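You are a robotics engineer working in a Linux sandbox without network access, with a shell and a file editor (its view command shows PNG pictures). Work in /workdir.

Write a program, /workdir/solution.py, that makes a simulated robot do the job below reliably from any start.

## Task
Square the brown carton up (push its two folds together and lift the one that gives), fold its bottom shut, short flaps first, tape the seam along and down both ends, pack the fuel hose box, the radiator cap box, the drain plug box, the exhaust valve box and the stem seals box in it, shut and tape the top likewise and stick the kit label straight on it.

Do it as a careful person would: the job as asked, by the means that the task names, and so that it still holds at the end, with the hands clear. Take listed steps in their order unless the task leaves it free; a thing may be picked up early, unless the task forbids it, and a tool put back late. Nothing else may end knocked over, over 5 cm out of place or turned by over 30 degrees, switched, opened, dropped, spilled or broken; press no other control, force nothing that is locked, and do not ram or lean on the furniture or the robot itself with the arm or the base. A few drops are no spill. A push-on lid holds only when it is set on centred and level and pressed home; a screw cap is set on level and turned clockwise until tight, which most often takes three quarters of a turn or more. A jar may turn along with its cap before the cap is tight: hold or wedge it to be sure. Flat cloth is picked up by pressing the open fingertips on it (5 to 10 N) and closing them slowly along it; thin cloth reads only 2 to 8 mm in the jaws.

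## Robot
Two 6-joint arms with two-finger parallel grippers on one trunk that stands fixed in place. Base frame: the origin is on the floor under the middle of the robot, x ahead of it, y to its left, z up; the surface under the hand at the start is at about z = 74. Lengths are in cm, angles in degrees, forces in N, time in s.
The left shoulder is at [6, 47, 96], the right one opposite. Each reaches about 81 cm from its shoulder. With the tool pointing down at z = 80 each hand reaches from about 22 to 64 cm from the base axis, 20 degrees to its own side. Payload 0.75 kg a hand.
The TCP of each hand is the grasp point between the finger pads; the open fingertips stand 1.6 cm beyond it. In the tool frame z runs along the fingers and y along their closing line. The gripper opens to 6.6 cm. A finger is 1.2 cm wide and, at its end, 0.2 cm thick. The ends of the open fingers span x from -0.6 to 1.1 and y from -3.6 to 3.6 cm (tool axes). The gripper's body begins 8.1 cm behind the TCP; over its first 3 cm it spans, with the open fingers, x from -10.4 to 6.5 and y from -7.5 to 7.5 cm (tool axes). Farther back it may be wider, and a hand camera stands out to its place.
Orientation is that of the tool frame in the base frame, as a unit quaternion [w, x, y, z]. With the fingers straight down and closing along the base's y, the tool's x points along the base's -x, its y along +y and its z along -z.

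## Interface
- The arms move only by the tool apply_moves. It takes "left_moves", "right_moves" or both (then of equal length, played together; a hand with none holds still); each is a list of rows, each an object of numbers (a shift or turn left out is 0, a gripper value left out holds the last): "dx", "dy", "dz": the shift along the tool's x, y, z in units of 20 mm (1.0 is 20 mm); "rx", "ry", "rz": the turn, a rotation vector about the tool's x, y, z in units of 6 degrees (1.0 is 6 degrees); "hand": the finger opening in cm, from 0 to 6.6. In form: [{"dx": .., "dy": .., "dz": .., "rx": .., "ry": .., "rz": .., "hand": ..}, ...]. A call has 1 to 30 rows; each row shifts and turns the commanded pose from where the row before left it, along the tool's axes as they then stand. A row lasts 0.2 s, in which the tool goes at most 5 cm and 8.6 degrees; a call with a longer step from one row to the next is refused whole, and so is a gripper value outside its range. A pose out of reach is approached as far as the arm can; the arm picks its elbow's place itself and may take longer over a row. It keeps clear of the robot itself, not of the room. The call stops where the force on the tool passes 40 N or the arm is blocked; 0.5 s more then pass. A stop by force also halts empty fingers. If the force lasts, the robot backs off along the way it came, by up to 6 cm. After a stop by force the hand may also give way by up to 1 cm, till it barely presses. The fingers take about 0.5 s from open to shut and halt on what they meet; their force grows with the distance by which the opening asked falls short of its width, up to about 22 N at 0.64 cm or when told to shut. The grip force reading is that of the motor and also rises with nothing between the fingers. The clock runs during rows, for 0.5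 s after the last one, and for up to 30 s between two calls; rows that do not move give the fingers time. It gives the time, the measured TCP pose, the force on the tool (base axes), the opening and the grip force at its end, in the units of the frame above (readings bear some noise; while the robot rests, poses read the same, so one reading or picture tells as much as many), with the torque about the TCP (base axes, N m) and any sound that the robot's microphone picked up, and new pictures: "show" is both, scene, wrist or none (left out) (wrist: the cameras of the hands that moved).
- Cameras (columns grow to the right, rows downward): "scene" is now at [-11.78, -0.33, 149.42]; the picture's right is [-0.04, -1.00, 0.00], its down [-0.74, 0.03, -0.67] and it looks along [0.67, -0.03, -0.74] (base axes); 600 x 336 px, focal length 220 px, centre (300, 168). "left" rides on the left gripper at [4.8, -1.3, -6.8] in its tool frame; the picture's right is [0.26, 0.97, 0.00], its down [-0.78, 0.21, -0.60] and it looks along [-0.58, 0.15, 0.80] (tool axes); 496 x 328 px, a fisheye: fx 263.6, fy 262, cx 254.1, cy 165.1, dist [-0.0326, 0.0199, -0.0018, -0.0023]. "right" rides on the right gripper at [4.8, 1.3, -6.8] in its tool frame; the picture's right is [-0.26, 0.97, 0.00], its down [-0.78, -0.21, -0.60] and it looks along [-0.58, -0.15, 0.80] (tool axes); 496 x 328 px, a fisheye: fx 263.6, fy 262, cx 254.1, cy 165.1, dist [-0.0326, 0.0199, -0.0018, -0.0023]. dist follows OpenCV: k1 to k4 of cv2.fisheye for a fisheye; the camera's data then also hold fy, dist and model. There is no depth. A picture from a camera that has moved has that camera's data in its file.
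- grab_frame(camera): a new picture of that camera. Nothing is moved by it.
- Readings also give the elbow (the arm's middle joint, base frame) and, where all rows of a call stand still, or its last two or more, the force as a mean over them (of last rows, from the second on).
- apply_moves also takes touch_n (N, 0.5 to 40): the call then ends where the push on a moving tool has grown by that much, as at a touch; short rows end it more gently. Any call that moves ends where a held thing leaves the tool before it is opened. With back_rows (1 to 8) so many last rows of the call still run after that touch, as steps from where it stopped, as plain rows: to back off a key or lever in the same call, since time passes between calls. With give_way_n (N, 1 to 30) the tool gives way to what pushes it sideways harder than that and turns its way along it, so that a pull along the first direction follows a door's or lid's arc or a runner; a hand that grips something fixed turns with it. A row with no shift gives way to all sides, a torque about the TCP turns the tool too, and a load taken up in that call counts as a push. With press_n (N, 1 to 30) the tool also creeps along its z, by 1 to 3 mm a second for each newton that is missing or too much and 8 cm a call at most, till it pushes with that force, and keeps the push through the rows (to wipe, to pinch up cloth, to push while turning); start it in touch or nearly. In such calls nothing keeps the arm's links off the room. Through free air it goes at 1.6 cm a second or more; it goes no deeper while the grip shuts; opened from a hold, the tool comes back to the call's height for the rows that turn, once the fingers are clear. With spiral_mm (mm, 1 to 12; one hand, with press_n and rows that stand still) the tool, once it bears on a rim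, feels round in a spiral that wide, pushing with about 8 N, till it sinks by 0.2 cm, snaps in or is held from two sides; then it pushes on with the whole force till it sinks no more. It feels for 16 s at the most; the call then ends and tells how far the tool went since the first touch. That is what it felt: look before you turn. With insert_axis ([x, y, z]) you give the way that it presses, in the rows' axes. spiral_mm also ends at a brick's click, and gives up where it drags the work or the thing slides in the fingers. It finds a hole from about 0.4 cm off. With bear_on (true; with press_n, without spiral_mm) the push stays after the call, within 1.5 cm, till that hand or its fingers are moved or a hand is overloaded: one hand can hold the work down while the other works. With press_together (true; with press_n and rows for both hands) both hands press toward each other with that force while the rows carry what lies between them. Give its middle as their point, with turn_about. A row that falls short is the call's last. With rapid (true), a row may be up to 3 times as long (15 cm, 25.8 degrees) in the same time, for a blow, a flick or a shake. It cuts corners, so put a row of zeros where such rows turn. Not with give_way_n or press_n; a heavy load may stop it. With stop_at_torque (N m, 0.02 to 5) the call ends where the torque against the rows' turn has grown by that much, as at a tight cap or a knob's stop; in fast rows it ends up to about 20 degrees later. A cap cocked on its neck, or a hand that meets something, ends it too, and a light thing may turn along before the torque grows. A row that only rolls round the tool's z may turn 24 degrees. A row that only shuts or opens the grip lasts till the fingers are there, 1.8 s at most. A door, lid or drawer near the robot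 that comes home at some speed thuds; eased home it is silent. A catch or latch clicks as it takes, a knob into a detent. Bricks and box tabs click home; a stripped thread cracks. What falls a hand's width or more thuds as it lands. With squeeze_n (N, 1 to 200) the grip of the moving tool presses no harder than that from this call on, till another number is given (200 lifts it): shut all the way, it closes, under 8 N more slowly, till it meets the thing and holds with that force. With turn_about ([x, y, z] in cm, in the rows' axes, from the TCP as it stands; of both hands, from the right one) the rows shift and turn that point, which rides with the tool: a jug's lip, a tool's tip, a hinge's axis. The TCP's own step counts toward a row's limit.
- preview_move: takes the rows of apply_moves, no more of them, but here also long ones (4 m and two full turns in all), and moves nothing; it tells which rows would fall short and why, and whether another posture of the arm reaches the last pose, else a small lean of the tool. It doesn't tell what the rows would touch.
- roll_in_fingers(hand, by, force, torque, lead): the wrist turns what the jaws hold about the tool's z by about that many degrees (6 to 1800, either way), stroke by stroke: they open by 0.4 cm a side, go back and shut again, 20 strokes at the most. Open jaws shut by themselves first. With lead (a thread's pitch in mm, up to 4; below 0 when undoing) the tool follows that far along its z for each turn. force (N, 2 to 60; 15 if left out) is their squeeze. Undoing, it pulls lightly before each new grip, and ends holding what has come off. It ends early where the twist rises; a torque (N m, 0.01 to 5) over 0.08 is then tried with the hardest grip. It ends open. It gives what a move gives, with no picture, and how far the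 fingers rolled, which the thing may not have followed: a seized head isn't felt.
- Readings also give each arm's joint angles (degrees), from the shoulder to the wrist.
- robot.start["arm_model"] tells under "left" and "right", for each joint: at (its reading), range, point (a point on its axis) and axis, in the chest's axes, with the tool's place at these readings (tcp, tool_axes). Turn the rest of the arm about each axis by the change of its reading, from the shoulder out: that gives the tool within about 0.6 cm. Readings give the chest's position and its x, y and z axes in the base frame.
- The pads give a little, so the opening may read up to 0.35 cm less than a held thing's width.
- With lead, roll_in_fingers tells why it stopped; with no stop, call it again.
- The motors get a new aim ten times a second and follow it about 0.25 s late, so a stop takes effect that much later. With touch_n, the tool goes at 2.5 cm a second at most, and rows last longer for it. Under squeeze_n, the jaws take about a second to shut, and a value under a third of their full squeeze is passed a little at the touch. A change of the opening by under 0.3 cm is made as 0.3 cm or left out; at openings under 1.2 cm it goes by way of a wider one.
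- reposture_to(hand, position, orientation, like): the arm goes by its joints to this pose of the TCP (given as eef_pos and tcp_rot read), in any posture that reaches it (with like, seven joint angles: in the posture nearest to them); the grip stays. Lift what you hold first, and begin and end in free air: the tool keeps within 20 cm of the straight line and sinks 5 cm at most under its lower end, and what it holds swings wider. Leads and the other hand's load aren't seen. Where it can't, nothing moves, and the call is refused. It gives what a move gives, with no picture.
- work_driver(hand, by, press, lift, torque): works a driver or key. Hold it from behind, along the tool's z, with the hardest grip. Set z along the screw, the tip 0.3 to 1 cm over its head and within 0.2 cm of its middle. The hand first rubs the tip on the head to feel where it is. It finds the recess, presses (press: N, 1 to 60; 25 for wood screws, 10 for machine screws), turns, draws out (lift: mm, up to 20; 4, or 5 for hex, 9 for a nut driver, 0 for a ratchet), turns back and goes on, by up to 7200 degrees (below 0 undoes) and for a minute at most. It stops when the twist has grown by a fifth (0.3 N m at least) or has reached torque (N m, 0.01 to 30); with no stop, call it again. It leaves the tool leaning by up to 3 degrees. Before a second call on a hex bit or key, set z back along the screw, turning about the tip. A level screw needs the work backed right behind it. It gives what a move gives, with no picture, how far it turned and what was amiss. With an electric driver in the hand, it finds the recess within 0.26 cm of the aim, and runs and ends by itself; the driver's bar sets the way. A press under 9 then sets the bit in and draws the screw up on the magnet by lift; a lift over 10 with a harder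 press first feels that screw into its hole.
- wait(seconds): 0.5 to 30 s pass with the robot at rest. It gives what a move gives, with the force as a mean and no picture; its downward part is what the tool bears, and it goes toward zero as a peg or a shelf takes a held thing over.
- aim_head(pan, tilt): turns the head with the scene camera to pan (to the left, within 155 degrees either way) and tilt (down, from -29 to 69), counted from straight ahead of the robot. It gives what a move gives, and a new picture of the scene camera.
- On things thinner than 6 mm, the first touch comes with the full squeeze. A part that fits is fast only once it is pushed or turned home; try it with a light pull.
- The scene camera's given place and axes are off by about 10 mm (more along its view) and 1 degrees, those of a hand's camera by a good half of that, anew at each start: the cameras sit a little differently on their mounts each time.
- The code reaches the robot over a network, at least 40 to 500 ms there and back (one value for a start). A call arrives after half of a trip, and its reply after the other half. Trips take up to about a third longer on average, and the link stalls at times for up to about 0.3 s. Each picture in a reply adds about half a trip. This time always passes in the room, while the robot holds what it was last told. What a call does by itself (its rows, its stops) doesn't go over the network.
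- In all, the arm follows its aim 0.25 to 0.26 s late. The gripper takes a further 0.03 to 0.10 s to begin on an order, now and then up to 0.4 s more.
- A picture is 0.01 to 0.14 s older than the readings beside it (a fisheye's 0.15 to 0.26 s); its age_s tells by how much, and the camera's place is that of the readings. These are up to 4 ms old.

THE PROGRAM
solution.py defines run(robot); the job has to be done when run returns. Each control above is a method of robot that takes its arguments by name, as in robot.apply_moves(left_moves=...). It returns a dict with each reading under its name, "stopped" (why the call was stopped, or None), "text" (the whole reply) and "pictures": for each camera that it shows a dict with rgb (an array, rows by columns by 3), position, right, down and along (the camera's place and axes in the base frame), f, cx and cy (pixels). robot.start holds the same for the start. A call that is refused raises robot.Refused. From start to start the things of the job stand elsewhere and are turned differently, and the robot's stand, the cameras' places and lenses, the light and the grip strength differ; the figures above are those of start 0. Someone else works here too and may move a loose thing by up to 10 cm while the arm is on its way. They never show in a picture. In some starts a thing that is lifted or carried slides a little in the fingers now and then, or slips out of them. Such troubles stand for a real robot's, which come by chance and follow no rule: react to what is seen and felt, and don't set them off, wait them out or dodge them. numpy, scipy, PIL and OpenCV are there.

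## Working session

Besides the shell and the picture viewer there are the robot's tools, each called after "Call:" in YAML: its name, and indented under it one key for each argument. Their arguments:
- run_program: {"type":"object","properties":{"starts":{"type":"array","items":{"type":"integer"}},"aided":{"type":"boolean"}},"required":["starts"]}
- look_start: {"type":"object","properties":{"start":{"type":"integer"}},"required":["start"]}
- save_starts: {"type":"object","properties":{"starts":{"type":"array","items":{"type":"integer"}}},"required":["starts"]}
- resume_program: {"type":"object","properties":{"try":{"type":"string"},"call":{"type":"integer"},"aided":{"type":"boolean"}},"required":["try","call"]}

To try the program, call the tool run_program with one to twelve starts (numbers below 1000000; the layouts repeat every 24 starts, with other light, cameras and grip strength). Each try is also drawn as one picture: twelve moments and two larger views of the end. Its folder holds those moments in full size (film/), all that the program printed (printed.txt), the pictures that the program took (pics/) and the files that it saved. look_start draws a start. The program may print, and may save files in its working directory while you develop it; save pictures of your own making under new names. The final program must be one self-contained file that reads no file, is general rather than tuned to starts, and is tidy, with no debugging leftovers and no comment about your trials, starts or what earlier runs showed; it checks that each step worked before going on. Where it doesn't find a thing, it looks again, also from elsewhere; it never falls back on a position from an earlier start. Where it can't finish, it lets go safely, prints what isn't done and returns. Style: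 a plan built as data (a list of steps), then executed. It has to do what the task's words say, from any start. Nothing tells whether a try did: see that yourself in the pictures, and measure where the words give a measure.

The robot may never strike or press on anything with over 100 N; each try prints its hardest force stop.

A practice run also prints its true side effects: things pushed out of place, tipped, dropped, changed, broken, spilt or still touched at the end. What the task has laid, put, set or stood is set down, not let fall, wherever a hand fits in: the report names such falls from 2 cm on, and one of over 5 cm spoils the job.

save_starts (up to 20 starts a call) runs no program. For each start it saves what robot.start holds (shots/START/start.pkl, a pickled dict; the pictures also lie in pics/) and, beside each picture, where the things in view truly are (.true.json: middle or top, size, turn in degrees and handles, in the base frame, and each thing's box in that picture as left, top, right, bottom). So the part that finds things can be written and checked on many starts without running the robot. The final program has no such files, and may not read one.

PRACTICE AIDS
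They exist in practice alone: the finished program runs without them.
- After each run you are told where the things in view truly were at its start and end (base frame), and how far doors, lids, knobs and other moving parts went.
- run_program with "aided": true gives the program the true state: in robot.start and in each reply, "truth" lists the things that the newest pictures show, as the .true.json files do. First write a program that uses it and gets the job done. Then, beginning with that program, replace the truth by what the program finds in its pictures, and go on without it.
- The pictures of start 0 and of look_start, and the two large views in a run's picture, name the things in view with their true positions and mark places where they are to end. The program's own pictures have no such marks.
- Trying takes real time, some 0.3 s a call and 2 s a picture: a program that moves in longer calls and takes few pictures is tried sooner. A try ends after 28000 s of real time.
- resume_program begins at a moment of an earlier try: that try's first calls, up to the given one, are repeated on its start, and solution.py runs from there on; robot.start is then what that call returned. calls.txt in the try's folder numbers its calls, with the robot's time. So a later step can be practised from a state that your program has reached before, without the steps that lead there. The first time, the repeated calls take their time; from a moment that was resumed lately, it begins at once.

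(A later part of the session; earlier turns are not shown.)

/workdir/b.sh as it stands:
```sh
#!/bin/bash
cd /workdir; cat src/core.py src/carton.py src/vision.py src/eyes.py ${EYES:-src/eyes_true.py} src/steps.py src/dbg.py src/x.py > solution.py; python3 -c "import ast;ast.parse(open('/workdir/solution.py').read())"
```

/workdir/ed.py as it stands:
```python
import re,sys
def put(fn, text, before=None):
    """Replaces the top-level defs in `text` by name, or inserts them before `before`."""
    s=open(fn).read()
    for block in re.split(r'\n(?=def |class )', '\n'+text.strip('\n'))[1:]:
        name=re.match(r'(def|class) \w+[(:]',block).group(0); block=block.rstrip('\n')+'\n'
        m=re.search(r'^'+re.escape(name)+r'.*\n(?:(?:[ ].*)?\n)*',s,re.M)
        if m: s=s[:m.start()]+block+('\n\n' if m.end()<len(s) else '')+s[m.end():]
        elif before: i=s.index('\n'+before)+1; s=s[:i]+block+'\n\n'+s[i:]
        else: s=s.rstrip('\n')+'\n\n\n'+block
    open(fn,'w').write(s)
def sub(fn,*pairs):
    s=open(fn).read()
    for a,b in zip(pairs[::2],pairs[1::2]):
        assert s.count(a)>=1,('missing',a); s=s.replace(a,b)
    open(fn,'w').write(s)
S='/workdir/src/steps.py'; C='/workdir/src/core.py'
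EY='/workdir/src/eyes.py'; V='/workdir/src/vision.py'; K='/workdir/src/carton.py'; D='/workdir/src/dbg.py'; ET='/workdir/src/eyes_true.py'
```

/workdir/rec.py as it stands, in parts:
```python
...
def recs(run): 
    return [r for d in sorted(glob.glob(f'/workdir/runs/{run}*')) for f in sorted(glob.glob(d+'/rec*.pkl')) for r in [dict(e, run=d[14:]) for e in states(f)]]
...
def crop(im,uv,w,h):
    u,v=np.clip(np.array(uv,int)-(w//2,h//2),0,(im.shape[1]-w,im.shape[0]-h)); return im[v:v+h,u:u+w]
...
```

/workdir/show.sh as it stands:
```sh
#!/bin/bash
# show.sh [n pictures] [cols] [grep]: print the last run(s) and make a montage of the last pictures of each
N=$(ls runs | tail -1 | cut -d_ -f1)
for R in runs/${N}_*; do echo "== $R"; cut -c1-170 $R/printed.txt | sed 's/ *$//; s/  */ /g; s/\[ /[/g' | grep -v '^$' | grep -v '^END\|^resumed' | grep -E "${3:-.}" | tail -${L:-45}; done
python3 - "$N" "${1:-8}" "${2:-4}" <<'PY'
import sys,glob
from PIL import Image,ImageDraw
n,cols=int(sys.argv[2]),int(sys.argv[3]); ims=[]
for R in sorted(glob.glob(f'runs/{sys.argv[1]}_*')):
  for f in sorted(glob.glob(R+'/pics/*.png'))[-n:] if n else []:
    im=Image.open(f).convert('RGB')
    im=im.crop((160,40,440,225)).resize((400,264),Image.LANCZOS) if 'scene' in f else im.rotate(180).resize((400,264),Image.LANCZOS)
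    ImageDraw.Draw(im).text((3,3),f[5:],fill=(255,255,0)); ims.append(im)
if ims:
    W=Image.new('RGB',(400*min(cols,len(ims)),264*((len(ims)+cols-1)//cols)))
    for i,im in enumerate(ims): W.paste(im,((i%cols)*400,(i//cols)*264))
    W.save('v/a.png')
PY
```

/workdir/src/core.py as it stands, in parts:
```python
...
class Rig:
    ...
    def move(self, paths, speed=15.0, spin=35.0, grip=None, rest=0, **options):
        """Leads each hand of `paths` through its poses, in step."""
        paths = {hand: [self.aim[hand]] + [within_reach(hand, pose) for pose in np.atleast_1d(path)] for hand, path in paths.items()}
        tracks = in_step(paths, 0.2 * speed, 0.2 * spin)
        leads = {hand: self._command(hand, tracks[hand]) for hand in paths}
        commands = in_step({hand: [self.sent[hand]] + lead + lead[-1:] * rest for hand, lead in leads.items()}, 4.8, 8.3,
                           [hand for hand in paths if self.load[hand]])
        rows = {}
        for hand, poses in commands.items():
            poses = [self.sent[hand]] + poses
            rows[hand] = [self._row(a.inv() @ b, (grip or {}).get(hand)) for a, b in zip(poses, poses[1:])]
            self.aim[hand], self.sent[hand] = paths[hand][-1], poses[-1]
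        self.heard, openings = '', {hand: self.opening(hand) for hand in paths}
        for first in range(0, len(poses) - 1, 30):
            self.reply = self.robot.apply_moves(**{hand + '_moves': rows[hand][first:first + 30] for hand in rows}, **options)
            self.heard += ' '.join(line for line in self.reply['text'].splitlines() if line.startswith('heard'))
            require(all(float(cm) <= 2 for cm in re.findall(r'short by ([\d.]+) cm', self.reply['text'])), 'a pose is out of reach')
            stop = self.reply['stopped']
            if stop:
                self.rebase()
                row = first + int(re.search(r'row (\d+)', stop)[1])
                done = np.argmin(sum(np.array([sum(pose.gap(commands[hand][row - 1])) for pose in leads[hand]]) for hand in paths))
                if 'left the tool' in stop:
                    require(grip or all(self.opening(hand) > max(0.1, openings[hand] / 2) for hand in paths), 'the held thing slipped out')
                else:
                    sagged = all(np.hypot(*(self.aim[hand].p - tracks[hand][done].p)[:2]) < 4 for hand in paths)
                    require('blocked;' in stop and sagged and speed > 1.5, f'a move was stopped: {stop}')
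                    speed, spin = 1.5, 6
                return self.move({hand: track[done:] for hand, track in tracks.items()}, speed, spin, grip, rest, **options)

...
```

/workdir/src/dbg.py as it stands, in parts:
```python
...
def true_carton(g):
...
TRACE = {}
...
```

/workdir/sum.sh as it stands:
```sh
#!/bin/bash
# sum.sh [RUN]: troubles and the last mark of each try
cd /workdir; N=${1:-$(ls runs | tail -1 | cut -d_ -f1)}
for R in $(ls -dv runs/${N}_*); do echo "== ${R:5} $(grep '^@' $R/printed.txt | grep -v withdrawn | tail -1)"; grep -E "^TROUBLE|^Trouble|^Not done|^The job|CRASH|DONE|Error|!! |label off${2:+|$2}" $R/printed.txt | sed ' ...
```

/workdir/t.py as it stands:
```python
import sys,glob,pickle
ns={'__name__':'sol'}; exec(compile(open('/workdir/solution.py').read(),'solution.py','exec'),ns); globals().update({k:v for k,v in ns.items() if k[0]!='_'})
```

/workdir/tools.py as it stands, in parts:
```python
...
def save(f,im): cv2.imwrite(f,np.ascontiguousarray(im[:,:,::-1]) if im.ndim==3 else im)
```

Call:
run_program:
  starts: [8,9,10,11,12,13]
  aided: true

```text
start 8: the program ran to its end; ended at 653 s after 272 calls; force stops 0; side effects: none; picture: runs/115_start8/film.png
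truly, at the start (base frame, cm): fuel hose box middle [54.7, 47.5, 76.0], turned -164.0 degrees; brown carton inside top [43.4, 1.0, 82.8], turned -89.0 degrees; radiator cap box middle [38.3, 34.2, 76.0], turned 63.0 degrees; drain plug box middle [39.3, 20.2, 75.3], turned -126.0 degrees; exhaust valve box middle [64.4, 30.7, 75.4], turned 114.0 degrees; stem seals box middle [68.0, 14.7, 75.1], turned -94.0 degrees; kit label middle [59.8, -43.7, 81.5], turned -95.0 degrees; brown carton back bottom flap middle [38.8, -16.0, 75.2], turned to 0.0 degrees (shut 90.0, open 0.0); brown carton front bottom flap middle [38.5, 0.9, 74.2], turned to 0.0 degrees (shut 90.0, open 0.0); brown carton left bottom flap middle [38.8, 4.5, 74.9], turned to 0.0 degrees (shut 90.0, open 0.0); brown carton back wall middle [48.2, -15.9, 75.2], turned to 178.0 degrees (shut 90.0, open 0.0); brown carton left wall middle [47.8, 4.6, 74.9], turned to 2.0 degrees (shut 90.0, open 0.0); brown carton left top flap middle [56.8, 4.8, 74.9], turned to 0.0 degrees (shut 90.0, open 0.0); brown carton back top flap middle [57.6, -15.7, 75.2], turned to 0.0 degrees (shut 90.0, open 0.0); brown carton front top flap middle [57.3, 1.3, 74.2], turned to 0.0 degrees (shut 90.0, open 0.0)
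truly, at the end (base frame, cm): brown carton middle [28.2, -9.7, 87.6], turned -39.0 degrees; fuel hose box middle [54.7, 47.5, 76.0], turned -164.0 degrees; brown carton inside top [33.7, -3.0, 92.1], turned -39.0 degrees; radiator cap box middle [39.9, 58.8, 76.0], turned 91.0 degrees; drain plug box middle [51.7, 60.6, 75.3], turned 0.0 degrees; exhaust valve box middle [35.9, 44.7, 75.4], turned 90.0 degrees; stem seals box middle [44.1, 38.7, 75.1], turned -89.0 degrees; kit label middle [59.8, -43.7, 81.5], turned -95.0 degrees; brown carton right bottom flap middle [46.0, -15.9, 96.6], turned to 2.2 degrees (shut 90.0, open 0.0); brown carton front bottom flap middle [28.2, -9.7, 97.0], turned to -1.0 degrees (shut 90.0, open 0.0); brown carton right wall middle [46.0, -16.1, 87.6], turned to 47.6 degrees (shut 90.0, open 0.0); brown carton back bottom flap middle [45.3, -6.9, 97.0], turned to -1.0 degrees (shut 90.0, open 0.0); red tape gun middle [42.8, -48.4, 76.9], turned 92.0 degrees; brown carton right top flap middle [46.0, -16.1, 78.7], turned to 0.3 degrees (shut 90.0, open 0.0); brown carton back wall middle [45.3, -6.9, 87.6], turned to 132.4 degrees (shut 90.0, open 0.0); brown carton left bottom flap middle [27.5, -0.8, 96.6], turned to 3.6 degrees (shut 90.0, open 0.0)
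truly, parts that move: brown carton back bottom flap turns from 90 (shut) to 0 (open) degrees: 0 at the start, -7.6 to 0.1 on the way, -1 at the end; brown carton front bottom flap turns from 90 (shut) to 0 (open) degrees: 0 at the start, -2.4 to 0 on the way, -1 at the end; brown carton left bottom flap turns from 90 (shut) to 0 (open) degrees: 0 at the start, -11.1 to 4.4 on the way, 3.6 at the end; brown carton back wall turns from 90 (shut) to 0 (open) degrees: 178 at the start, 68.1 to 178 on the way, 132.4 at the end; brown carton left wall turns from 90 (shut) to 0 (open) degrees: 2 at the start, 2 to 111.9 on the way, 47.6 at the end; brown carton left top flap turns from 90 (shut) to 0 (open) degrees: 0 at the start, -0.2 to 0 on the way, -0.2 at the end; brown carton back top flap turns from 90 (shut) to 0 (open) degrees: 0 at the start, -1.1 to 0 on the way, -0.4 at the end; brown carton front top flap turns from 90 (shut) to 0 (open) degrees: 0 at the start, -0.3 to 2.3 on the way, -0 at the end

start 9: the program ran to its end; ended at 319 s after 153 calls; force stops 0; side effects: kit carton right is still touched; kit carton left is still touched; kit carton left bottom is still touched; kit carton right bottom is still touched; picture: runs/115_start9/film.png
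truly, at the start (base frame, cm): brown carton middle [48.8, -0.5, 74.2], turned -95.0 degrees; fuel hose box middle [47.3, 24.7, 76.0], turned 106.0 degrees; brown carton inside top [44.3, -0.1, 82.8], turned -95.0 degrees; radiator cap box middle [53.3, 37.6, 76.0], turned 115.0 degrees; drain plug box middle [61.8, 19.3, 75.3], turned -108.0 degrees; exhaust valve box middle [34.5, 22.2, 75.4], turned 125.0 degrees; stem seals box middle [40.9, 36.3, 75.1], turned 65.0 degrees; kit label middle [51.8, -41.4, 81.5], turned -123.0 degrees; brown carton front bottom flap middle [39.4, 0.4, 74.2], turned to 0.0 degrees (shut 90.0, open 0.0); brown carton left bottom flap middle [40.1, 3.8, 74.9], turned to 0.0 degrees (shut 90.0, open 0.0); brown carton back bottom flap middle [37.8, -16.6, 75.2], turned to 0.0 degrees (shut 90.0, open 0.0); brown carton left wall middle [49.1, 3.0, 74.9], turned to 2.0 degrees (shut 90.0, open 0.0); brown carton back wall middle [47.2, -17.4, 75.2], turned to 178.0 degrees (shut 90.0, open 0.0); brown carton left top flap middle [58.1, 2.1, 74.9], turned to 0.0 degrees (shut 90.0, open 0.0); brown carton front top flap middle [58.1, -1.4, 74.2], turned to 0.0 degrees (shut 90.0, open 0.0); brown carton back top flap middle [56.5, -18.3, 75.2], turned to 0.0 degrees (shut 90.0, open 0.0)
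truly, at the end (base frame, cm): brown carton middle [30.1, -13.7, 87.7], turned -39.0 degrees; fuel hose box middle [46.4, 53.2, 76.0], turned 90.0 degrees; brown carton inside top [35.6, -7.0, 92.1], turned -39.0 degrees; radiator cap box middle [53.3, 37.6, 76.0], turned 115.0 degrees; drain plug box middle [56.4, 55.4, 75.3], turned -89.0 degrees; exhaust valve box middle [34.2, 58.6, 75.4], turned -180.0 degrees; stem seals box middle [40.9, 36.3, 75.1], turned 65.0 degrees; kit label middle [51.8, -41.4, 81.5], turned -123.0 degrees; brown carton left bottom flap middle [27.0, 0.1, 88.2], turned to 164.4 degrees (shut 90.0, open 0.0); brown carton left wall middle [26.1, 0.8, 87.6], turned to 90.7 degrees (shut 90.0, open 0.0); brown carton right bottom flap middle [43.8, -13.7, 88.3], turned to 159.7 degrees (shut 90.0, open 0.0); brown carton right wall middle [45.0, -14.6, 87.7], turned to 90.7 degrees (shut 90.0, open 0.0); brown carton left top flap middle [26.1, 0.8, 78.7], turned to 0.0 degrees (shut 90.0, open 0.0); brown carton right top flap middle [45.0, -14.7, 78.7], turned to -0.0 degrees (shut 90.0, open 0.0); brown carton back wall middle [41.0, -0.1, 87.7], turned to 89.3 degrees (shut 90.0, open 0.0); brown carton back bottom flap middle [41.0, 0.0, 97.0], turned to -1.5 degrees (shut 90.0, open 0.0)
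truly, parts that move: brown carton front bottom flap turns from 90 (shut) to 0 (open) degrees: 0 at the start, -1.5 to 0.1 on the way, -1.5 at the end; brown carton left bottom flap turns from 90 (shut) to 0 (open) degrees: 0 at the start, -10.6 to 172 on the way, 164.4 at the end; brown carton back bottom flap turns from 90 (shut) to 0 (open) degrees: 0 at the start, -4.4 to 0 on the way, -1.5 at the end; brown carton left wall turns from 90 (shut) to 0 (open) degrees: 2 at the start, 2 to 113.9 on the way, 90.7 at the end; brown carton back wall turns from 90 (shut) to 0 (open) degrees: 178 at the start, 66.1 to 178 on the way, 89.3 at the end; brown carton left top flap turns from 90 (shut) to 0 (open) degrees: 0 at the start, 0 to 0 on the way, 0 at the end; brown carton front top flap turns from 90 (shut) to 0 (open) degrees: 0 at the start, 0 to 2 on the way, 1.4 at the end; brown carton back top flap turns from 90 (shut) to 0 (open) degrees: 0 at the start, 0 to 0 on the way, -0 at the end

start 10: the program ran to its end; ended at 354 s after 145 calls; force stops 0; side effects: kit carton right is still touched; kit carton left is still touched; kit carton left bottom is still touched; kit carton right bottom is still touched; picture: runs/115_start10/film.png
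truly, at the start (base frame, cm): brown carton middle [38.5, -1.5, 74.2], turned -90.0 degrees; fuel hose box middle [57.8, 19.4, 76.0], turned -55.0 degrees; brown carton inside top [34.0, -1.5, 82.8], turned -90.0 degrees; radiator cap box middle [46.7, 39.3, 76.0], turned -6.0 degrees; drain plug box middle [28.4, 23.8, 75.3], turned 175.0 degrees; exhaust valve box middle [44.6, 22.2, 75.4], turned -15.0 degrees; stem seals box middle [30.8, 40.0, 75.1], turned -112.0 degrees; kit label middle [53.5, -50.5, 81.5], turned -90.0 degrees; brown carton back bottom flap middle [29.1, -18.5, 75.2], turned to 0.0 degrees (shut 90.0, open 0.0); brown carton back wall middle [38.5, -18.5, 75.2], turned to 178.0 degrees (shut 90.0, open 0.0); brown carton front bottom flap middle [29.1, -1.5, 74.2], turned to 0.0 degrees (shut 90.0, open 0.0); brown carton left bottom flap middle [29.5, 2.0, 74.9], turned to 0.0 degrees (shut 90.0, open 0.0); brown carton left wall middle [38.5, 2.0, 74.9], turned to 2.0 degrees (shut 90.0, open 0.0); brown carton back top flap middle [47.9, -18.5, 75.2], turned to 0.0 degrees (shut 90.0, open 0.0); brown carton front top flap middle [47.9, -1.5, 74.2], turned to 0.0 degrees (shut 90.0, open 0.0); brown carton left top flap middle [47.5, 2.0, 74.9], turned to 0.0 degrees (shut 90.0, open 0.0)
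truly, at the end (base frame, cm): brown carton middle [36.2, -12.8, 87.6], turned -32.0 degrees; fuel hose box middle [48.3, 55.9, 76.0], turned 1.0 degrees; brown carton inside top [40.8, -5.5, 92.1], turned -32.0 degrees; radiator cap box middle [46.7, 39.3, 76.0], turned -6.0 degrees; drain plug box middle [60.5, 45.8, 75.3], turned -180.0 degrees; exhaust valve box middle [32.5, 57.9, 75.4], turned 0.0 degrees; stem seals box middle [30.8, 40.0, 75.1], turned -112.0 degrees; kit label middle [53.5, -50.5, 81.5], turned -90.0 degrees; brown carton left bottom flap middle [31.2, 0.5, 88.2], turned to 163.5 degrees (shut 90.0, open 0.0); brown carton left wall middle [30.2, 1.1, 87.7], turned to 92.2 degrees (shut 90.0, open 0.0); brown carton right bottom flap middle [49.7, -11.0, 88.2], turned to 161.7 degrees (shut 90.0, open 0.0); brown carton right wall middle [50.9, -11.7, 87.6], turned to 92.2 degrees (shut 90.0, open 0.0); brown carton left top flap middle [30.2, 1.1, 78.7], turned to 0.0 degrees (shut 90.0, open 0.0); brown carton right top flap middle [50.9, -11.7, 78.7], turned to -0.0 degrees (shut 90.0, open 0.0); brown carton back wall middle [44.8, 2.3, 87.6], turned to 87.8 degrees (shut 90.0, open 0.0); brown carton front bottom flap middle [36.2, -12.9, 97.0], turned to -1.4 degrees (shut 90.0, open 0.0)
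truly, parts that move: brown carton back bottom flap turns from 90 (shut) to 0 (open) degrees: 0 at the start, -5.2 to 0 on the way, -1.5 at the end; brown carton back wall turns from 90 (shut) to 0 (open) degrees: 178 at the start, 75.5 to 178 on the way, 87.8 at the end; brown carton front bottom flap turns from 90 (shut) to 0 (open) degrees: 0 at the start, -1.5 to 0 on the way, -1.4 at the end; brown carton left bottom flap turns from 90 (shut) to 0 (open) degrees: 0 at the start, -10.9 to 163.7 on the way, 163.5 at the end; brown carton left wall turns from 90 (shut) to 0 (open) degrees: 2 at the start, 2 to 104.5 on the way, 92.2 at the end; brown carton back top flap turns from 90 (shut) to 0 (open) degrees: 0 at the start, -0.1 to 0 on the way, -0.1 at the end; brown carton front top flap turns from 90 (shut) to 0 (open) degrees: 0 at the start, 0 to 2.3 on the way, 1.4 at the end; brown carton left top flap turns from 90 (shut) to 0 (open) degrees: 0 at the start, 0 to 0 on the way, 0 at the end

start 11: the program ran to its end; ended at 468 s after 222 calls; force stops 0; side effects: none; picture: runs/115_start11/film.png
truly, at the start (base frame, cm): brown carton middle [42.2, 5.7, 74.2], turned -103.0 degrees; fuel hose box middle [52.0, 38.5, 76.0], turned -80.0 degrees; brown carton inside top [37.9, 6.7, 82.8], turned -103.0 degrees; radiator cap box middle [31.4, 49.8, 76.0], turned 28.0 degrees; drain plug box middle [40.8, 37.2, 75.3], turned 167.0 degrees; exhaust valve box middle [64.2, 25.9, 75.4], turned -120.0 degrees; stem seals box middle [60.4, 35.7, 75.1], turned -13.0 degrees; kit label middle [53.4, -29.6, 81.5], turned -91.0 degrees; brown carton front bottom flap middle [33.1, 7.8, 74.2], turned to 0.0 degrees (shut 90.0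, open 0.0); brown carton back bottom flap middle [29.2, -8.7, 75.2], turned to 0.0 degrees (shut 90.0, open 0.0); brown carton left bottom flap middle [34.3, 11.2, 74.9], turned to 0.0 degrees (shut 90.0, open 0.0); brown carton back wall middle [38.4, -10.9, 75.2], turned to 178.0 degrees (shut 90.0, open 0.0); brown carton left wall middle [43.0, 9.1, 74.9], turned to 2.0 degrees (shut 90.0, open 0.0); brown carton front top flap middle [51.4, 3.5, 74.2], turned to 0.0 degrees (shut 90.0, open 0.0); brown carton back top flap middle [47.5, -13.0, 75.2], turned to 0.0 degrees (shut 90.0, open 0.0); brown carton left top flap middle [51.8, 7.0, 74.9], turned to 0.0 degrees (shut 90.0, open 0.0)
truly, at the end (base frame, cm): brown carton middle [33.5, -11.7, 87.6], turned -40.0 degrees; fuel hose box middle [59.8, 60.4, 76.0], turned -89.0 degrees; brown carton inside top [39.1, -5.1, 92.1], turned -40.0 degrees; radiator cap box middle [31.4, 49.8, 76.0], turned 28.0 degrees; drain plug box middle [47.4, 66.1, 75.3], turned -180.0 degrees; exhaust valve box middle [48.3, 58.0, 75.4], turned -180.0 degrees; stem seals box middle [33.6, 68.0, 75.1], turned 0.0 degrees; kit label middle [53.4, -29.6, 81.5], turned -91.0 degrees; brown carton front bottom flap middle [33.5, -11.7, 97.0], turned to 0.6 degrees (shut 90.0, open 0.0); brown carton right bottom flap middle [45.9, -10.7, 94.4], turned to 60.9 degrees (shut 90.0, open 0.0); red tape gun middle [38.0, -42.4, 76.9], turned 91.0 degrees; brown carton right wall middle [48.7, -13.2, 87.6], turned to 87.7 degrees (shut 90.0, open 0.0); brown carton front top flap middle [33.5, -11.7, 78.3], turned to 0.0 degrees (shut 90.0, open 0.0); brown carton left wall middle [30.1, 2.6, 87.6], turned to 87.7 degrees (shut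 90.0, open 0.0); brown carton left bottom flap middle [33.0, 0.0, 94.3], turned to 63.4 degrees (shut 90.0, open 0.0); brown carton back bottom flap middle [45.2, 1.1, 97.0], turned to 0.4 degrees (shut 90.0, open 0.0)
truly, parts that move: brown carton front bottom flap turns from 90 (shut) to 0 (open) degrees: 0 at the start, -14.9 to 1.2 on the way, 0.6 at the end; brown carton back bottom flap turns from 90 (shut) to 0 (open) degrees: 0 at the start, -16.8 to 1.2 on the way, 0.4 at the end; brown carton left bottom flap turns from 90 (shut) to 0 (open) degrees: 0 at the start, -11 to 120.8 on the way, 63.4 at the end; brown carton back wall turns from 90 (shut) to 0 (open) degrees: 178 at the start, 70.6 to 178 on the way, 92.3 at the end; brown carton left wall turns from 90 (shut) to 0 (open) degrees: 2 at the start, 2 to 109.4 on the way, 87.7 at the end; brown carton front top flap turns from 90 (shut) to 0 (open) degrees: 0 at the start, -0.5 to 2.1 on the way, 0 at the end; brown carton back top flap turns from 90 (shut) to 0 (open) degrees: 0 at the start, 0 to 1.2 on the way, 0.7 at the end; brown carton left top flap turns from 90 (shut) to 0 (open) degrees: 0 at the start, 0 to 0 on the way, 0 at the end

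start 12: the program ran to its end; ended at 371 s after 184 calls; force stops 0; side effects: kit carton right is still touched; kit carton left is still touched; kit carton left bottom is still touched; kit carton right bottom is still touched; picture: runs/115_start12/film.png
truly, at the start (base frame, cm): brown carton middle [34.4, 8.9, 74.2], turned -81.0 degrees; fuel hose box middle [46.9, 27.6, 76.0], turned 152.0 degrees; brown carton inside top [30.0, 8.2, 82.8], turned -81.0 degrees; radiator cap box middle [44.8, 45.4, 76.0], turned -115.0 degrees; drain plug box middle [32.7, 30.0, 75.3], turned -56.0 degrees; exhaust valve box middle [63.5, 33.6, 75.4], turned 7.0 degrees; stem seals box middle [59.6, 40.6, 75.1], turned 93.0 degrees; kit label middle [56.4, -36.2, 81.5], turned -105.0 degrees; brown carton back bottom flap middle [27.9, -9.3, 75.2], turned to 0.0 degrees (shut 90.0, open 0.0); brown carton left top flap middle [42.8, 13.8, 74.9], turned to 0.0 degrees (shut 90.0, open 0.0); brown carton left wall middle [33.9, 12.4, 74.9], turned to 2.0 degrees (shut 90.0, open 0.0); brown carton back wall middle [37.1, -7.9, 75.2], turned to 178.0 degrees (shut 90.0, open 0.0); brown carton front bottom flap middle [25.2, 7.4, 74.2], turned to 0.0 degrees (shut 90.0, open 0.0); brown carton left bottom flap middle [25.0, 11.0, 74.9], turned to 0.0 degrees (shut 90.0, open 0.0); brown carton front top flap middle [43.7, 10.4, 74.2], turned to 0.0 degrees (shut 90.0, open 0.0); brown carton back top flap middle [46.4, -6.4, 75.2], turned to 0.0 degrees (shut 90.0, open 0.0)
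truly, at the end (base frame, cm): brown carton middle [35.4, -12.4, 87.7], turned -32.0 degrees; fuel hose box middle [34.6, 48.1, 76.0], turned 90.0 degrees; brown carton inside top [40.0, -5.0, 92.2], turned -32.0 degrees; radiator cap box middle [44.8, 45.4, 76.0], turned -115.0 degrees; drain plug box middle [53.9, 66.0, 75.3], turned 1.0 degrees; exhaust valve box middle [36.2, 68.0, 75.4], turned 0.0 degrees; stem seals box middle [59.6, 40.6, 75.1], turned 93.0 degrees; kit label middle [56.4, -36.2, 81.5], turned -105.0 degrees; brown carton right bottom flap middle [49.1, -10.8, 88.3], turned to 165.8 degrees (shut 90.0, open 0.0); brown carton left bottom flap middle [30.3, 1.2, 88.1], turned to 166.8 degrees (shut 90.0, open 0.0); brown carton left wall middle [29.4, 1.7, 87.6], turned to 92.4 degrees (shut 90.0, open 0.0); brown carton right wall middle [50.0, -11.4, 87.8], turned to 92.4 degrees (shut 90.0, open 0.0); brown carton left top flap middle [29.5, 1.6, 78.7], turned to -0.2 degrees (shut 90.0, open 0.0); brown carton right top flap middle [50.0, -11.4, 78.8], turned to 0.1 degrees (shut 90.0, open 0.0); brown carton back wall middle [44.0, 2.7, 87.7], turned to 87.6 degrees (shut 90.0, open 0.0); brown carton front bottom flap middle [35.2, -12.4, 97.1], turned to -1.4 degrees (shut 90.0, open 0.0)
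truly, parts that move: brown carton back bottom flap turns from 90 (shut) to 0 (open) degrees: 0 at the start, -6 to 0 on the way, -1.5 at the end; brown carton left top flap turns from 90 (shut) to 0 (open) degrees: 0 at the start, -0.2 to 0 on the way, -0.2 at the end; brown carton left wall turns from 90 (shut) to 0 (open) degrees: 2 at the start, 2 to 107.9 on the way, 92.4 at the end; brown carton back wall turns from 90 (shut) to 0 (open) degrees: 178 at the start, 72.1 to 178 on the way, 87.6 at the end; brown carton front bottom flap turns from 90 (shut) to 0 (open) degrees: 0 at the start, -1.4 to 0.2 on the way, -1.4 at the end; brown carton left bottom flap turns from 90 (shut) to 0 (open) degrees: 0 at the start, -10.7 to 166.8 on the way, 166.8 at the end; brown carton front top flap turns from 90 (shut) to 0 (open) degrees: 0 at the start, 0 to 2.5 on the way, 0.9 at the end; brown carton back top flap turns from 90 (shut) to 0 (open) degrees: 0 at the start, 0 to 1 on the way, 1 at the end

start 13: the program ran to its end; ended at 1107 s after 568 calls; force stops 0; side effects: none; picture: runs/115_start13/film.png
truly, at the start (base frame, cm): brown carton middle [48.3, -0.4, 74.2], turned -107.0 degrees; fuel hose box middle [46.8, 26.3, 76.0], turned 100.0 degrees; brown carton inside top [44.0, 0.8, 82.8], turned -107.0 degrees; radiator cap box middle [36.1, 25.5, 76.0], turned 144.0 degrees; drain plug box middle [27.8, 8.3, 75.3], turned -81.0 degrees; exhaust valve box middle [40.3, 43.5, 75.4], turned -132.0 degrees; stem seals box middle [56.1, 30.4, 75.1], turned -82.0 degrees; kit label middle [50.9, -39.8, 81.5], turned -87.0 degrees; brown carton back bottom flap middle [34.4, -14.0, 75.2], turned to 0.0 degrees (shut 90.0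, open 0.0); brown carton left bottom flap middle [40.7, 5.5, 74.9], turned to 0.0 degrees (shut 90.0, open 0.0); brown carton front bottom flap middle [39.3, 2.2, 74.2], turned to 0.0 degrees (shut 90.0, open 0.0); brown carton back wall middle [43.4, -16.7, 75.2], turned to 178.0 degrees (shut 90.0, open 0.0); brown carton left wall middle [49.3, 2.9, 74.9], turned to 2.0 degrees (shut 90.0, open 0.0); brown carton back top flap middle [52.4, -19.4, 75.2], turned to 0.0 degrees (shut 90.0, open 0.0); brown carton front top flap middle [57.3, -3.1, 74.2], turned to 0.0 degrees (shut 90.0, open 0.0); brown carton left top flap middle [57.9, 0.3, 74.9], turned to 0.0 degrees (shut 90.0, open 0.0)
truly, at the end (base frame, cm): brown carton middle [39.6, -2.5, 79.2], turned -39.0 degrees; fuel hose box middle [32.3, -9.4, 76.5], turned 52.0 degrees; brown carton inside top [34.2, -9.3, 74.8], turned -39.0 degrees; radiator cap box middle [27.5, -5.4, 79.3], turned -129.0 degrees; drain plug box middle [27.4, -5.5, 76.0], turned -129.0 degrees; exhaust valve box middle [35.7, -12.4, 76.0], turned -129.0 degrees; stem seals box middle [32.9, -9.6, 79.6], turned 51.0 degrees; kit label middle [31.2, -12.8, 84.5], turned -130.0 degrees; brown carton back top flap middle [31.5, -12.7, 84.3], turned to 89.9 degrees (shut 90.0, open 0.0); brown carton right top flap middle [40.3, -14.2, 83.9], turned to 90.0 degrees (shut 90.0, open 0.0); brown carton back wall middle [28.8, -16.1, 79.2], turned to 90.3 degrees (shut 90.0, open 0.0); brown carton right wall middle [43.7, -16.9, 79.2], turned to 89.7 degrees (shut 90.0, open 0.0); red tape gun middle [34.5, -53.9, 76.9], turned 78.0 degrees; brown carton front top flap middle [36.9, -5.9, 84.3], turned to 90.2 degrees (shut 90.0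, open 0.0); brown carton left top flap middle [28.0, -4.4, 83.9], turned to 89.9 degrees (shut 90.0, open 0.0); brown carton back bottom flap middle [31.5, -12.7, 74.2], turned to 90.0 degrees (shut 90.0, open 0.0)
truly, parts that move: brown carton back bottom flap turns from 90 (shut) to 0 (open) degrees: 0 at the start, -5.1 to 90.3 on the way, 90 at the end; brown carton left bottom flap turns from 90 (shut) to 0 (open) degrees: 0 at the start, -10.3 to 161.4 on the way, 89.7 at the end; brown carton front bottom flap turns from 90 (shut) to 0 (open) degrees: 0 at the start, -1 to 90.3 on the way, 90 at the end; brown carton back wall turns from 90 (shut) to 0 (open) degrees: 178 at the start, 70.7 to 178 on the way, 90.3 at the end; brown carton left wall turns from 90 (shut) to 0 (open) degrees: 2 at the start, 2 to 109.3 on the way, 89.7 at the end; brown carton back top flap turns from 90 (shut) to 0 (open) degrees: 0 at the start, -60.7 to 90.3 on the way, 89.9 at the end; brown carton front top flap turns from 90 (shut) to 0 (open) degrees: 0 at the start, -58.3 to 90.3 on the way, 90.2 at the end; brown carton left top flap turns from 90 (shut) to 0 (open) degrees: 0 at the start, -63.9 to 95.6 on the way, 89.9 at the end
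```

```bash
cd /workdir; L=14 ./sum.sh
```

```text
== 115_start8 @163 t332 3 turn_for_taping
TROUBLE fold_short_flaps:1219 the short flaps do not stay folded
TROUBLE _turn:1937 turn_for_taping:1263 see_carton:915 search:901 the carton is not to be seen
TROUBLE withdraw:1711 see_carton:915 search:901 the carton is not to be seen
TROUBLE withdraw:1711 see_carton:915 search:901 the carton is not to be seen
TROUBLE _turn:1937 turn_for_taping:1248 see_carton:915 search:901 the carton is not to be seen
TROUBLE withdraw:1711 see_carton:915 search:901 the carton is not to be seen
TROUBLE withdraw:1711 see_carton:915 search:901 the carton is not to be seen
== 115_start9 @145 t301 3 turn_for_taping
CRASH ~~~~^^^^^^^^^^^^^^^^^^^^^^^^^^^^^^^^^^^^^^^^^^^^^
TypeError: _traced() takes 2 positional arguments but 6 were given
== 115_start10 @137 t332 3 turn_for_taping
CRASH ~~~~^^^^^^^^^^^^^^^^^^^^^^^^^^^^^^^^^^^^^^^^^^^^^
TypeError: _traced() takes 2 positional arguments but 6 were given
== 115_start11 @207 t432 3 fold_short_flaps
 !! stop at call 159 row 10 (left hand): the arm was blocked (hand on something outsi
TROUBLE push_long_flaps:1652 
 !! stop at call 184 row 10 (left hand): the arm was blocked (hand on something outsi
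TROUBLE push_long_flaps:1652 
 !! stop at call 209 row 10 (left hand): the arm was blocked (hand on something outsi
TROUBLE push_long_flaps:1652 
== 115_start12 @176 t354 3 turn_for_taping
CRASH ~~~~^^^^^^^^^^^^^^^^^^^^^^^^^^^^^^^^^^^^^^^^^^^^^
TypeError: _traced() takes 2 positional arguments but 6 were given
== 115_start13 @568 t1105 12 press_label
label off [0.7 0.1 0.3] -1 0.78
label off [ 0.7 -0.4 0.2] -1 0.99
label off [ 0.7 -0.4 0.2] -1 0.99
DONE
```

```bash
cd /workdir && python3 - <<'E'
from ed import *
sub(C,"tracks.items()}, speed, spin, grip, rest, **options)","tracks.items()}, speed=speed, spin=spin, grip=grip, rest=rest, **options)")
E
cat > lg.sh <<'E'
#!/bin/bash
# lg.sh RUN FROM [N]: the log from the first line matching FROM
sed -n "/$2/,\$p" /workdir/runs/$1/printed.txt | cut -c1-${W:-190} | sed 's/ *$//; s/  */ /g; s/\[ /[/g; s/; the comm.*//; s/a move was stopped.*//' | uniq | head -${3:-25}
E
chmod +x lg.sh; ./lg.sh 115_start8 "2 stand_up" 18; ./lg.sh 115_start11 "2 true_up" 16; grep -c . runs/115_start8/printed.txt
```

```text
@143 t294 2 stand_up
 T: p [37.9 2.8 87.6] yaw 89 tilt 180 sq 42 B[] T[]
 T: p [38.4 2.9 87.6] yaw 90 tilt 180 sq 85 B[] T[]
@153 t314 2 true_up
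 T: p [38.4 2.9 87.6] yaw 90 tilt 180 sq 85 B[] T[]
 T: p [36.1 -7.5 87.6] yaw 141 tilt 180 sq 86 B[] T[]
@163 t332 3 turn_for_taping
 T: p [36.1 -7.5 87.6] yaw 141 tilt 180 sq 86 B[] T[]
 T: p [37.1 -8. 87.6] yaw -172 tilt 180 sq 53 B[r2 l4] T[] EYE [0.7 -1.8 0. 2.7 32.8 24. -48.9 -0.6 84. ] -35.56
TROUBLE fold_short_flaps:1219 the short flaps do not stay folded
 T: p [37.1 -8. 87.6] yaw -172 tilt 180 sq 53 B[r2 l4] T[] EYE [1.1 -1.7 0.1 1.8 33.4 24.3 -49.2 -0.2 76.5] 11.41
 T: p [37.1 -8. 87.6] yaw -172 tilt 180 sq 53 B[r2 l4] T[] EYE [1.1 -1.7 0.1 1.8 33.5 24.2 -49.1 -0.2 76.2] 10.83
@186 t401 withdrawn
 T: p [37.1 -8. 87.6] yaw -172 tilt 180 sq 53 B[r2 l4] T[] EYE [1.1 -1.7 0.1 1.8 33.6 24.1 -50. -0. 75.7] 8.96
 T: p [37.1 -8. 87.6] yaw -172 tilt 180 sq 53 B[r2] T[] EYE [1.1 -1.7 0. 1.6 33.5 24. -49.8 -0.1 0. ] 5.6
TROUBLE _turn:1937 turn_for_taping:1263 see_carton:915 search:901 the carton is not to be seen
TROUBLE withdraw:1711 see_carton:915 search:901 the carton is not to be seen
@235 t548 withdrawn
@138 t280 2 true_up
 T: p [36.4 1.2 87.6] yaw 88 tilt 180 sq 87 B[] T[]
 T: p [35.4 -7.4 87.6] yaw 140 tilt 180 sq 86 B[] T[]
@148 t297 3 turn_for_taping
 T: p [35.4 -7.4 87.6] yaw 140 tilt 180 sq 86 B[] T[]
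 fold_short_flaps:1213 l e [0.6 -0.4 3.4] F [-3 9 16] w6.6 r e [0.5 0.1 3.4] F [2 -3 20] w6.6
 fold_short_flaps:1214 l e [1.7 -0.5 4.9] F [5 6 27] w6.6 r e [0.5 1.1 4.8] F [0 -2 34] w6.6
 fold_short_flaps:1216 l e [0.3 -0.7 4.1] F [-3 3 26] w1.6 r e [1.2 -0.1 3.5] F [2 -5 18] w1.6
 T: p [36.2 -7.3 87.6] yaw 142 tilt 180 sq 87 B[f-2 r61 b-4 l64] T[] EYE [0.2 -0. 0. 0.1 -0.2 0.4 37. -0.2 -0.4] 115.27
@157 t317 3 fold_short_flaps
 !! stop at call 159 row 10 (left hand): the arm was blocked (hand on something outsi
 cmd [39.8 -2.1 99.8] [39.2 -2.9 98.8] [38.6 -3.6 97.7] [38.3 -4.1 96.5] [38.1 -4.3 95.1] was [45.07, 4.86, 100.97] is [46.85, 3.18, 96.64] [-1.3, 3.7, -2.2] 2.5
TROUBLE push_long_flaps:1652 
 T: p [39.4 -4.1 87.6] yaw 141 tilt 180 sq 88 B[r61 l64] T[] EYE [0.1 -0.1 0.1 0.4 -0.2 0.7 37.8 -1. -0.4] 151.6
 T: p [39.4 -4.1 87.6] yaw 141 tilt 180 sq 88 B[r61 l64] T[] EYE [0.1 -0.1 0.1 0.3 0. 1. 50.5 -0.9 -0.6] 168.07
@172 t349 withdrawn
42
```

```bash
cd /workdir && cp src/x.py v/x_inject.py && cat > src/x.py <<'E'
UNTIL = '3 push'; TRACE = {'fold_short_flaps': 1}; TRIES = 1
def withdraw(job): raise KeyError
E
./b.sh
```

```text
(no output)
```

Call:
resume_program:
  try: "115_start8"
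  call: 163
  aided: true

```text
start 8: the program ran to its end; ended at 359 s after 36 calls; force stops 0; side effects: none; picture: runs/116_start8/film.png
truly, at the start (base frame, cm): fuel hose box middle [54.7, 47.5, 76.0], turned -164.0 degrees; brown carton inside top [43.4, 1.0, 82.8], turned -89.0 degrees; radiator cap box middle [38.3, 34.2, 76.0], turned 63.0 degrees; drain plug box middle [39.3, 20.2, 75.3], turned -126.0 degrees; exhaust valve box middle [64.4, 30.7, 75.4], turned 114.0 degrees; stem seals box middle [68.0, 14.7, 75.1], turned -94.0 degrees; kit label middle [59.8, -43.7, 81.5], turned -95.0 degrees; brown carton back bottom flap middle [38.8, -16.0, 75.2], turned to 0.0 degrees (shut 90.0, open 0.0); brown carton front bottom flap middle [38.5, 0.9, 74.2], turned to 0.0 degrees (shut 90.0, open 0.0); brown carton left bottom flap middle [38.8, 4.5, 74.9], turned to 0.0 degrees (shut 90.0, open 0.0); brown carton back wall middle [48.2, -15.9, 75.2], turned to 178.0 degrees (shut 90.0, open 0.0); brown carton left wall middle [47.8, 4.6, 74.9], turned to 2.0 degrees (shut 90.0, open 0.0); brown carton left top flap middle [56.8, 4.8, 74.9], turned to 0.0 degrees (shut 90.0, open 0.0); brown carton back top flap middle [57.6, -15.7, 75.2], turned to 0.0 degrees (shut 90.0, open 0.0); brown carton front top flap middle [57.3, 1.3, 74.2], turned to 0.0 degrees (shut 90.0, open 0.0)
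truly, at the end (base frame, cm): brown carton middle [33.4, -15.7, 87.6], turned 10.0 degrees; fuel hose box middle [54.7, 47.5, 76.0], turned -164.0 degrees; brown carton inside top [32.0, -7.1, 92.1], turned 10.0 degrees; radiator cap box middle [39.9, 58.8, 76.0], turned 91.0 degrees; drain plug box middle [51.7, 60.6, 75.3], turned 0.0 degrees; exhaust valve box middle [35.9, 44.7, 75.4], turned 90.0 degrees; stem seals box middle [44.1, 38.7, 75.1], turned -89.0 degrees; kit label middle [59.8, -43.7, 81.5], turned -95.0 degrees; brown carton right bottom flap middle [49.5, -6.1, 96.6], turned to 1.2 degrees (shut 90.0, open 0.0); brown carton left bottom flap middle [25.9, -10.2, 96.6], turned to 4.3 degrees (shut 90.0, open 0.0); brown carton right wall middle [49.6, -6.2, 87.6], turned to 51.0 degrees (shut 90.0, open 0.0); brown carton left wall middle [25.6, -10.0, 87.6], turned to 51.0 degrees (shut 90.0, open 0.0); brown carton front bottom flap middle [33.5, -15.8, 97.0], turned to -1.3 degrees (shut 90.0, open 0.0); brown carton back bottom flap middle [41.7, -0.5, 97.0], turned to -0.4 degrees (shut 90.0, open 0.0); brown carton right top flap middle [49.5, -6.2, 78.7], turned to 0.3 degrees (shut 90.0, open 0.0); brown carton back wall middle [41.7, -0.5, 87.6], turned to 129.0 degrees (shut 90.0, open 0.0)
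truly, parts that move: brown carton back bottom flap turns from 90 (shut) to 0 (open) degrees: 0 at the start, -7.6 to 0.1 on the way, -0.4 at the end; brown carton front bottom flap turns from 90 (shut) to 0 (open) degrees: 0 at the start, -4.1 to 0 on the way, -1.3 at the end; brown carton left bottom flap turns from 90 (shut) to 0 (open) degrees: 0 at the start, -11.1 to 18.7 on the way, 4.3 at the end; brown carton back wall turns from 90 (shut) to 0 (open) degrees: 178 at the start, 68.1 to 178 on the way, 129 at the end; brown carton left wall turns from 90 (shut) to 0 (open) degrees: 2 at the start, 2 to 111.9 on the way, 51 at the end; brown carton left top flap turns from 90 (shut) to 0 (open) degrees: 0 at the start, -0.2 to 0 on the way, -0.2 at the end; brown carton back top flap turns from 90 (shut) to 0 (open) degrees: 0 at the start, -1.1 to 0.9 on the way, 0.4 at the end; brown carton front top flap turns from 90 (shut) to 0 (open) degrees: 0 at the start, 0 to 2.3 on the way, 0.8 at the end
```

```bash
cd /workdir && L=60 ./show.sh 0 | head -14; python3 - <<'E'
import glob
from PIL import Image
F=sorted(glob.glob(sorted(glob.glob('runs/*'))[-1]+'/pics/*scene.png'))
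import os; print(len(F),F[0])
F=F[-18:][2:10]
W=Image.new('RGB',(1600,600))
for i,f in enumerate(F): W.paste(Image.open(f).crop((200,60,440,240)).resize((400,300),Image.LANCZOS),(i%4*400,i//4*300))
W.save('v/a.png')
E
```

```text
== runs/116_start8
#165 l[-0.2 0.1 0.2] r[0. -0.1 0.2] p [36.1 -7.5 87.6] yaw 141 tilt 180 sq 86 B[] T[]
#167 l[-0.4 0.2 0.1] r[0.1 -0.1 0.1] p [36.1 -7.5 87.6] yaw 141 tilt 180 sq 86 B[] T[]
 T: p [36.1 -7.5 87.6] yaw 141 tilt 180 sq 86 B[] T[]
#170 l[-0.3 0.3 0.1] r[0.3 -0.2 -0.3] p [36.1 -7.5 87.6] yaw 141 tilt 180 sq 86 B[] T[]
#172 l[-0.6 0.1 0.2] r[0.5 -0.5 -0.1] p [36.1 -7.6 87.6] yaw 141 tilt 180 sq 85 B[r8 l10] T[]
#174 l[-0.7 0.1 0.2] r[0.8 -0.7 -0. ] p [35.8 -7.8 87.6] yaw 162 tilt 180 sq 65 B[f-4 r10 l14] T[]
#176 l[-0.5 0.2 0.2] r[0.4 -0.4 0. ] p [36. -7.6 87.6] yaw 175 tilt 180 sq 46 B[f-4 r4 l8] T[]
#178 l[-0.4 0.2 0.3] r[0.3 -0.3 0.1] p [36.2 -7.5 87.6] yaw 180 tilt 180 sq 39 B[f-3 r3 l6] T[]
#180 l[-0.5 0.2 0.4] r[0.4 -0.2 0.1] p [36.2 -7.4 87.6] yaw -177 tilt 180 sq 36 B[f-3 r2 l5] T[]
#182 l[-0.4 0.1 0.4] r[0.3 -0.1 0.1] p [36.2 -7.5 87.6] yaw -175 tilt 180 sq 34 B[f-3 r2 l5] T[]
#184 l[-0.3 0.1 0.3] r[0.3 -0.1 0.2] p [36.2 -7.3 87.6] yaw -173 tilt 180 sq 33 B[f-3 l5] T[]
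#186 l[-0.1 -0.2 1.5] r[0.5 0. 1.8] p [36.2 -7.3 87.6] yaw -173 tilt 180 sq 33 B[f-2 l4] T[]
#188 l[-0.2 -0.5 2.3] r[0.8 0.1 2.6] p [36.2 -7.4 87.6] yaw -173 tilt 180 sq 32 B[f-2 l4] T[]
19 runs/116_start8/pics/199_scene.png
```

View /workdir/v/a.png

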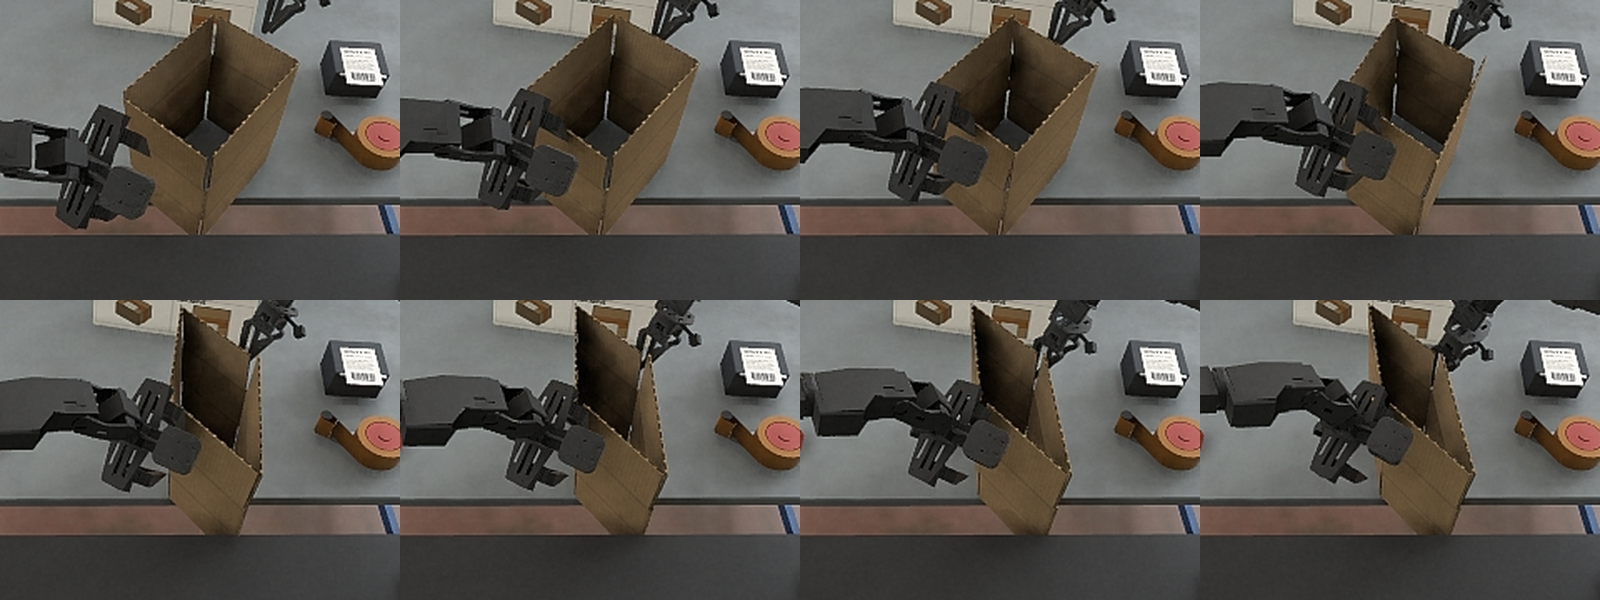

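```bash
cd /workdir && python3 - <<'E'
from rec import *
for run in sorted(glob.glob('runs/112_*')+glob.glob('runs/115_*')+glob.glob('runs/109_start[27]')):
    print(run[5:],*[f"{r['who'][:2]}{true_carton(r['truth']).square:.0f}/{r['res'].square:.0f}" for r in recs(run[5:]) if r['run']==run[5:] and r['kind']=='carton' and r['res'] and r['who'] in('true_up','turn_for_taping','_turn','fold_short_flaps') and r['res'].end=='bottom'][:10])
E
```

```text
109_start2 tr49/50 tr86/87 tu86/86 tu86/86 tu84/84 fo84/84 fo88/87
109_start7 tr49/50 tr86/87 tu86/86 tu86/86 tu84/85 fo84/85 fo88/88
112_start0 tr44/44 tr86/86 tu86/86 tu86/85 tu86/85 fo86/85 fo88/87 tu88/86
112_start1 tr39/40 tr85/86 tr85/85 tr89/89 tu89/89 tu89/89 tu85/85 fo85/85 fo89/88
112_start3 tr52/53 tr86/86 tu86/86 tu86/86 tu84/84 fo84/84 fo88/87
112_start4 tr50/51 tr86/86 tu86/86 tu86/86 tu86/85 fo86/85 fo88/87
112_start5 tr46/47 tr86/86 tr86/85 tr90/89 tu90/89 tu90/89 tu87/87 fo87/87 fo88/88
112_start6 tr47/48 tr85/87 tu85/86 tu85/86 tu85/84 fo85/84 fo88/87
115_start10 tr50/50 tr83/85 tr83/84 tr88/88 _t88/88 _t88/88 _t86/87 fo86/86
115_start11 tr48/48 tr87/87 _t87/87 _t87/87 _t86/86 fo86/86 fo87/87 _t88/88 _t88/87 _t87/87
115_start12 tr46/47 tr84/86 tr84/85 tr88/89 _t88/88 _t88/88 _t86/87 fo86/87
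115_start13 tr47/47 tr83/85 tr83/83 tr88/89 _t88/88 _t88/88 _t87/87 fo87/87 fo88/88
115_start8 tr42/43 tr85/86 _t85/85 _t85/85 _t86/85 fo86/85 fo53/85 _t53/86 _t53/86
115_start9 tr45/45 tr80/83 tr80/81 tr89/89 _t89/89 _t89/89 _t87/87 fo87/87
```

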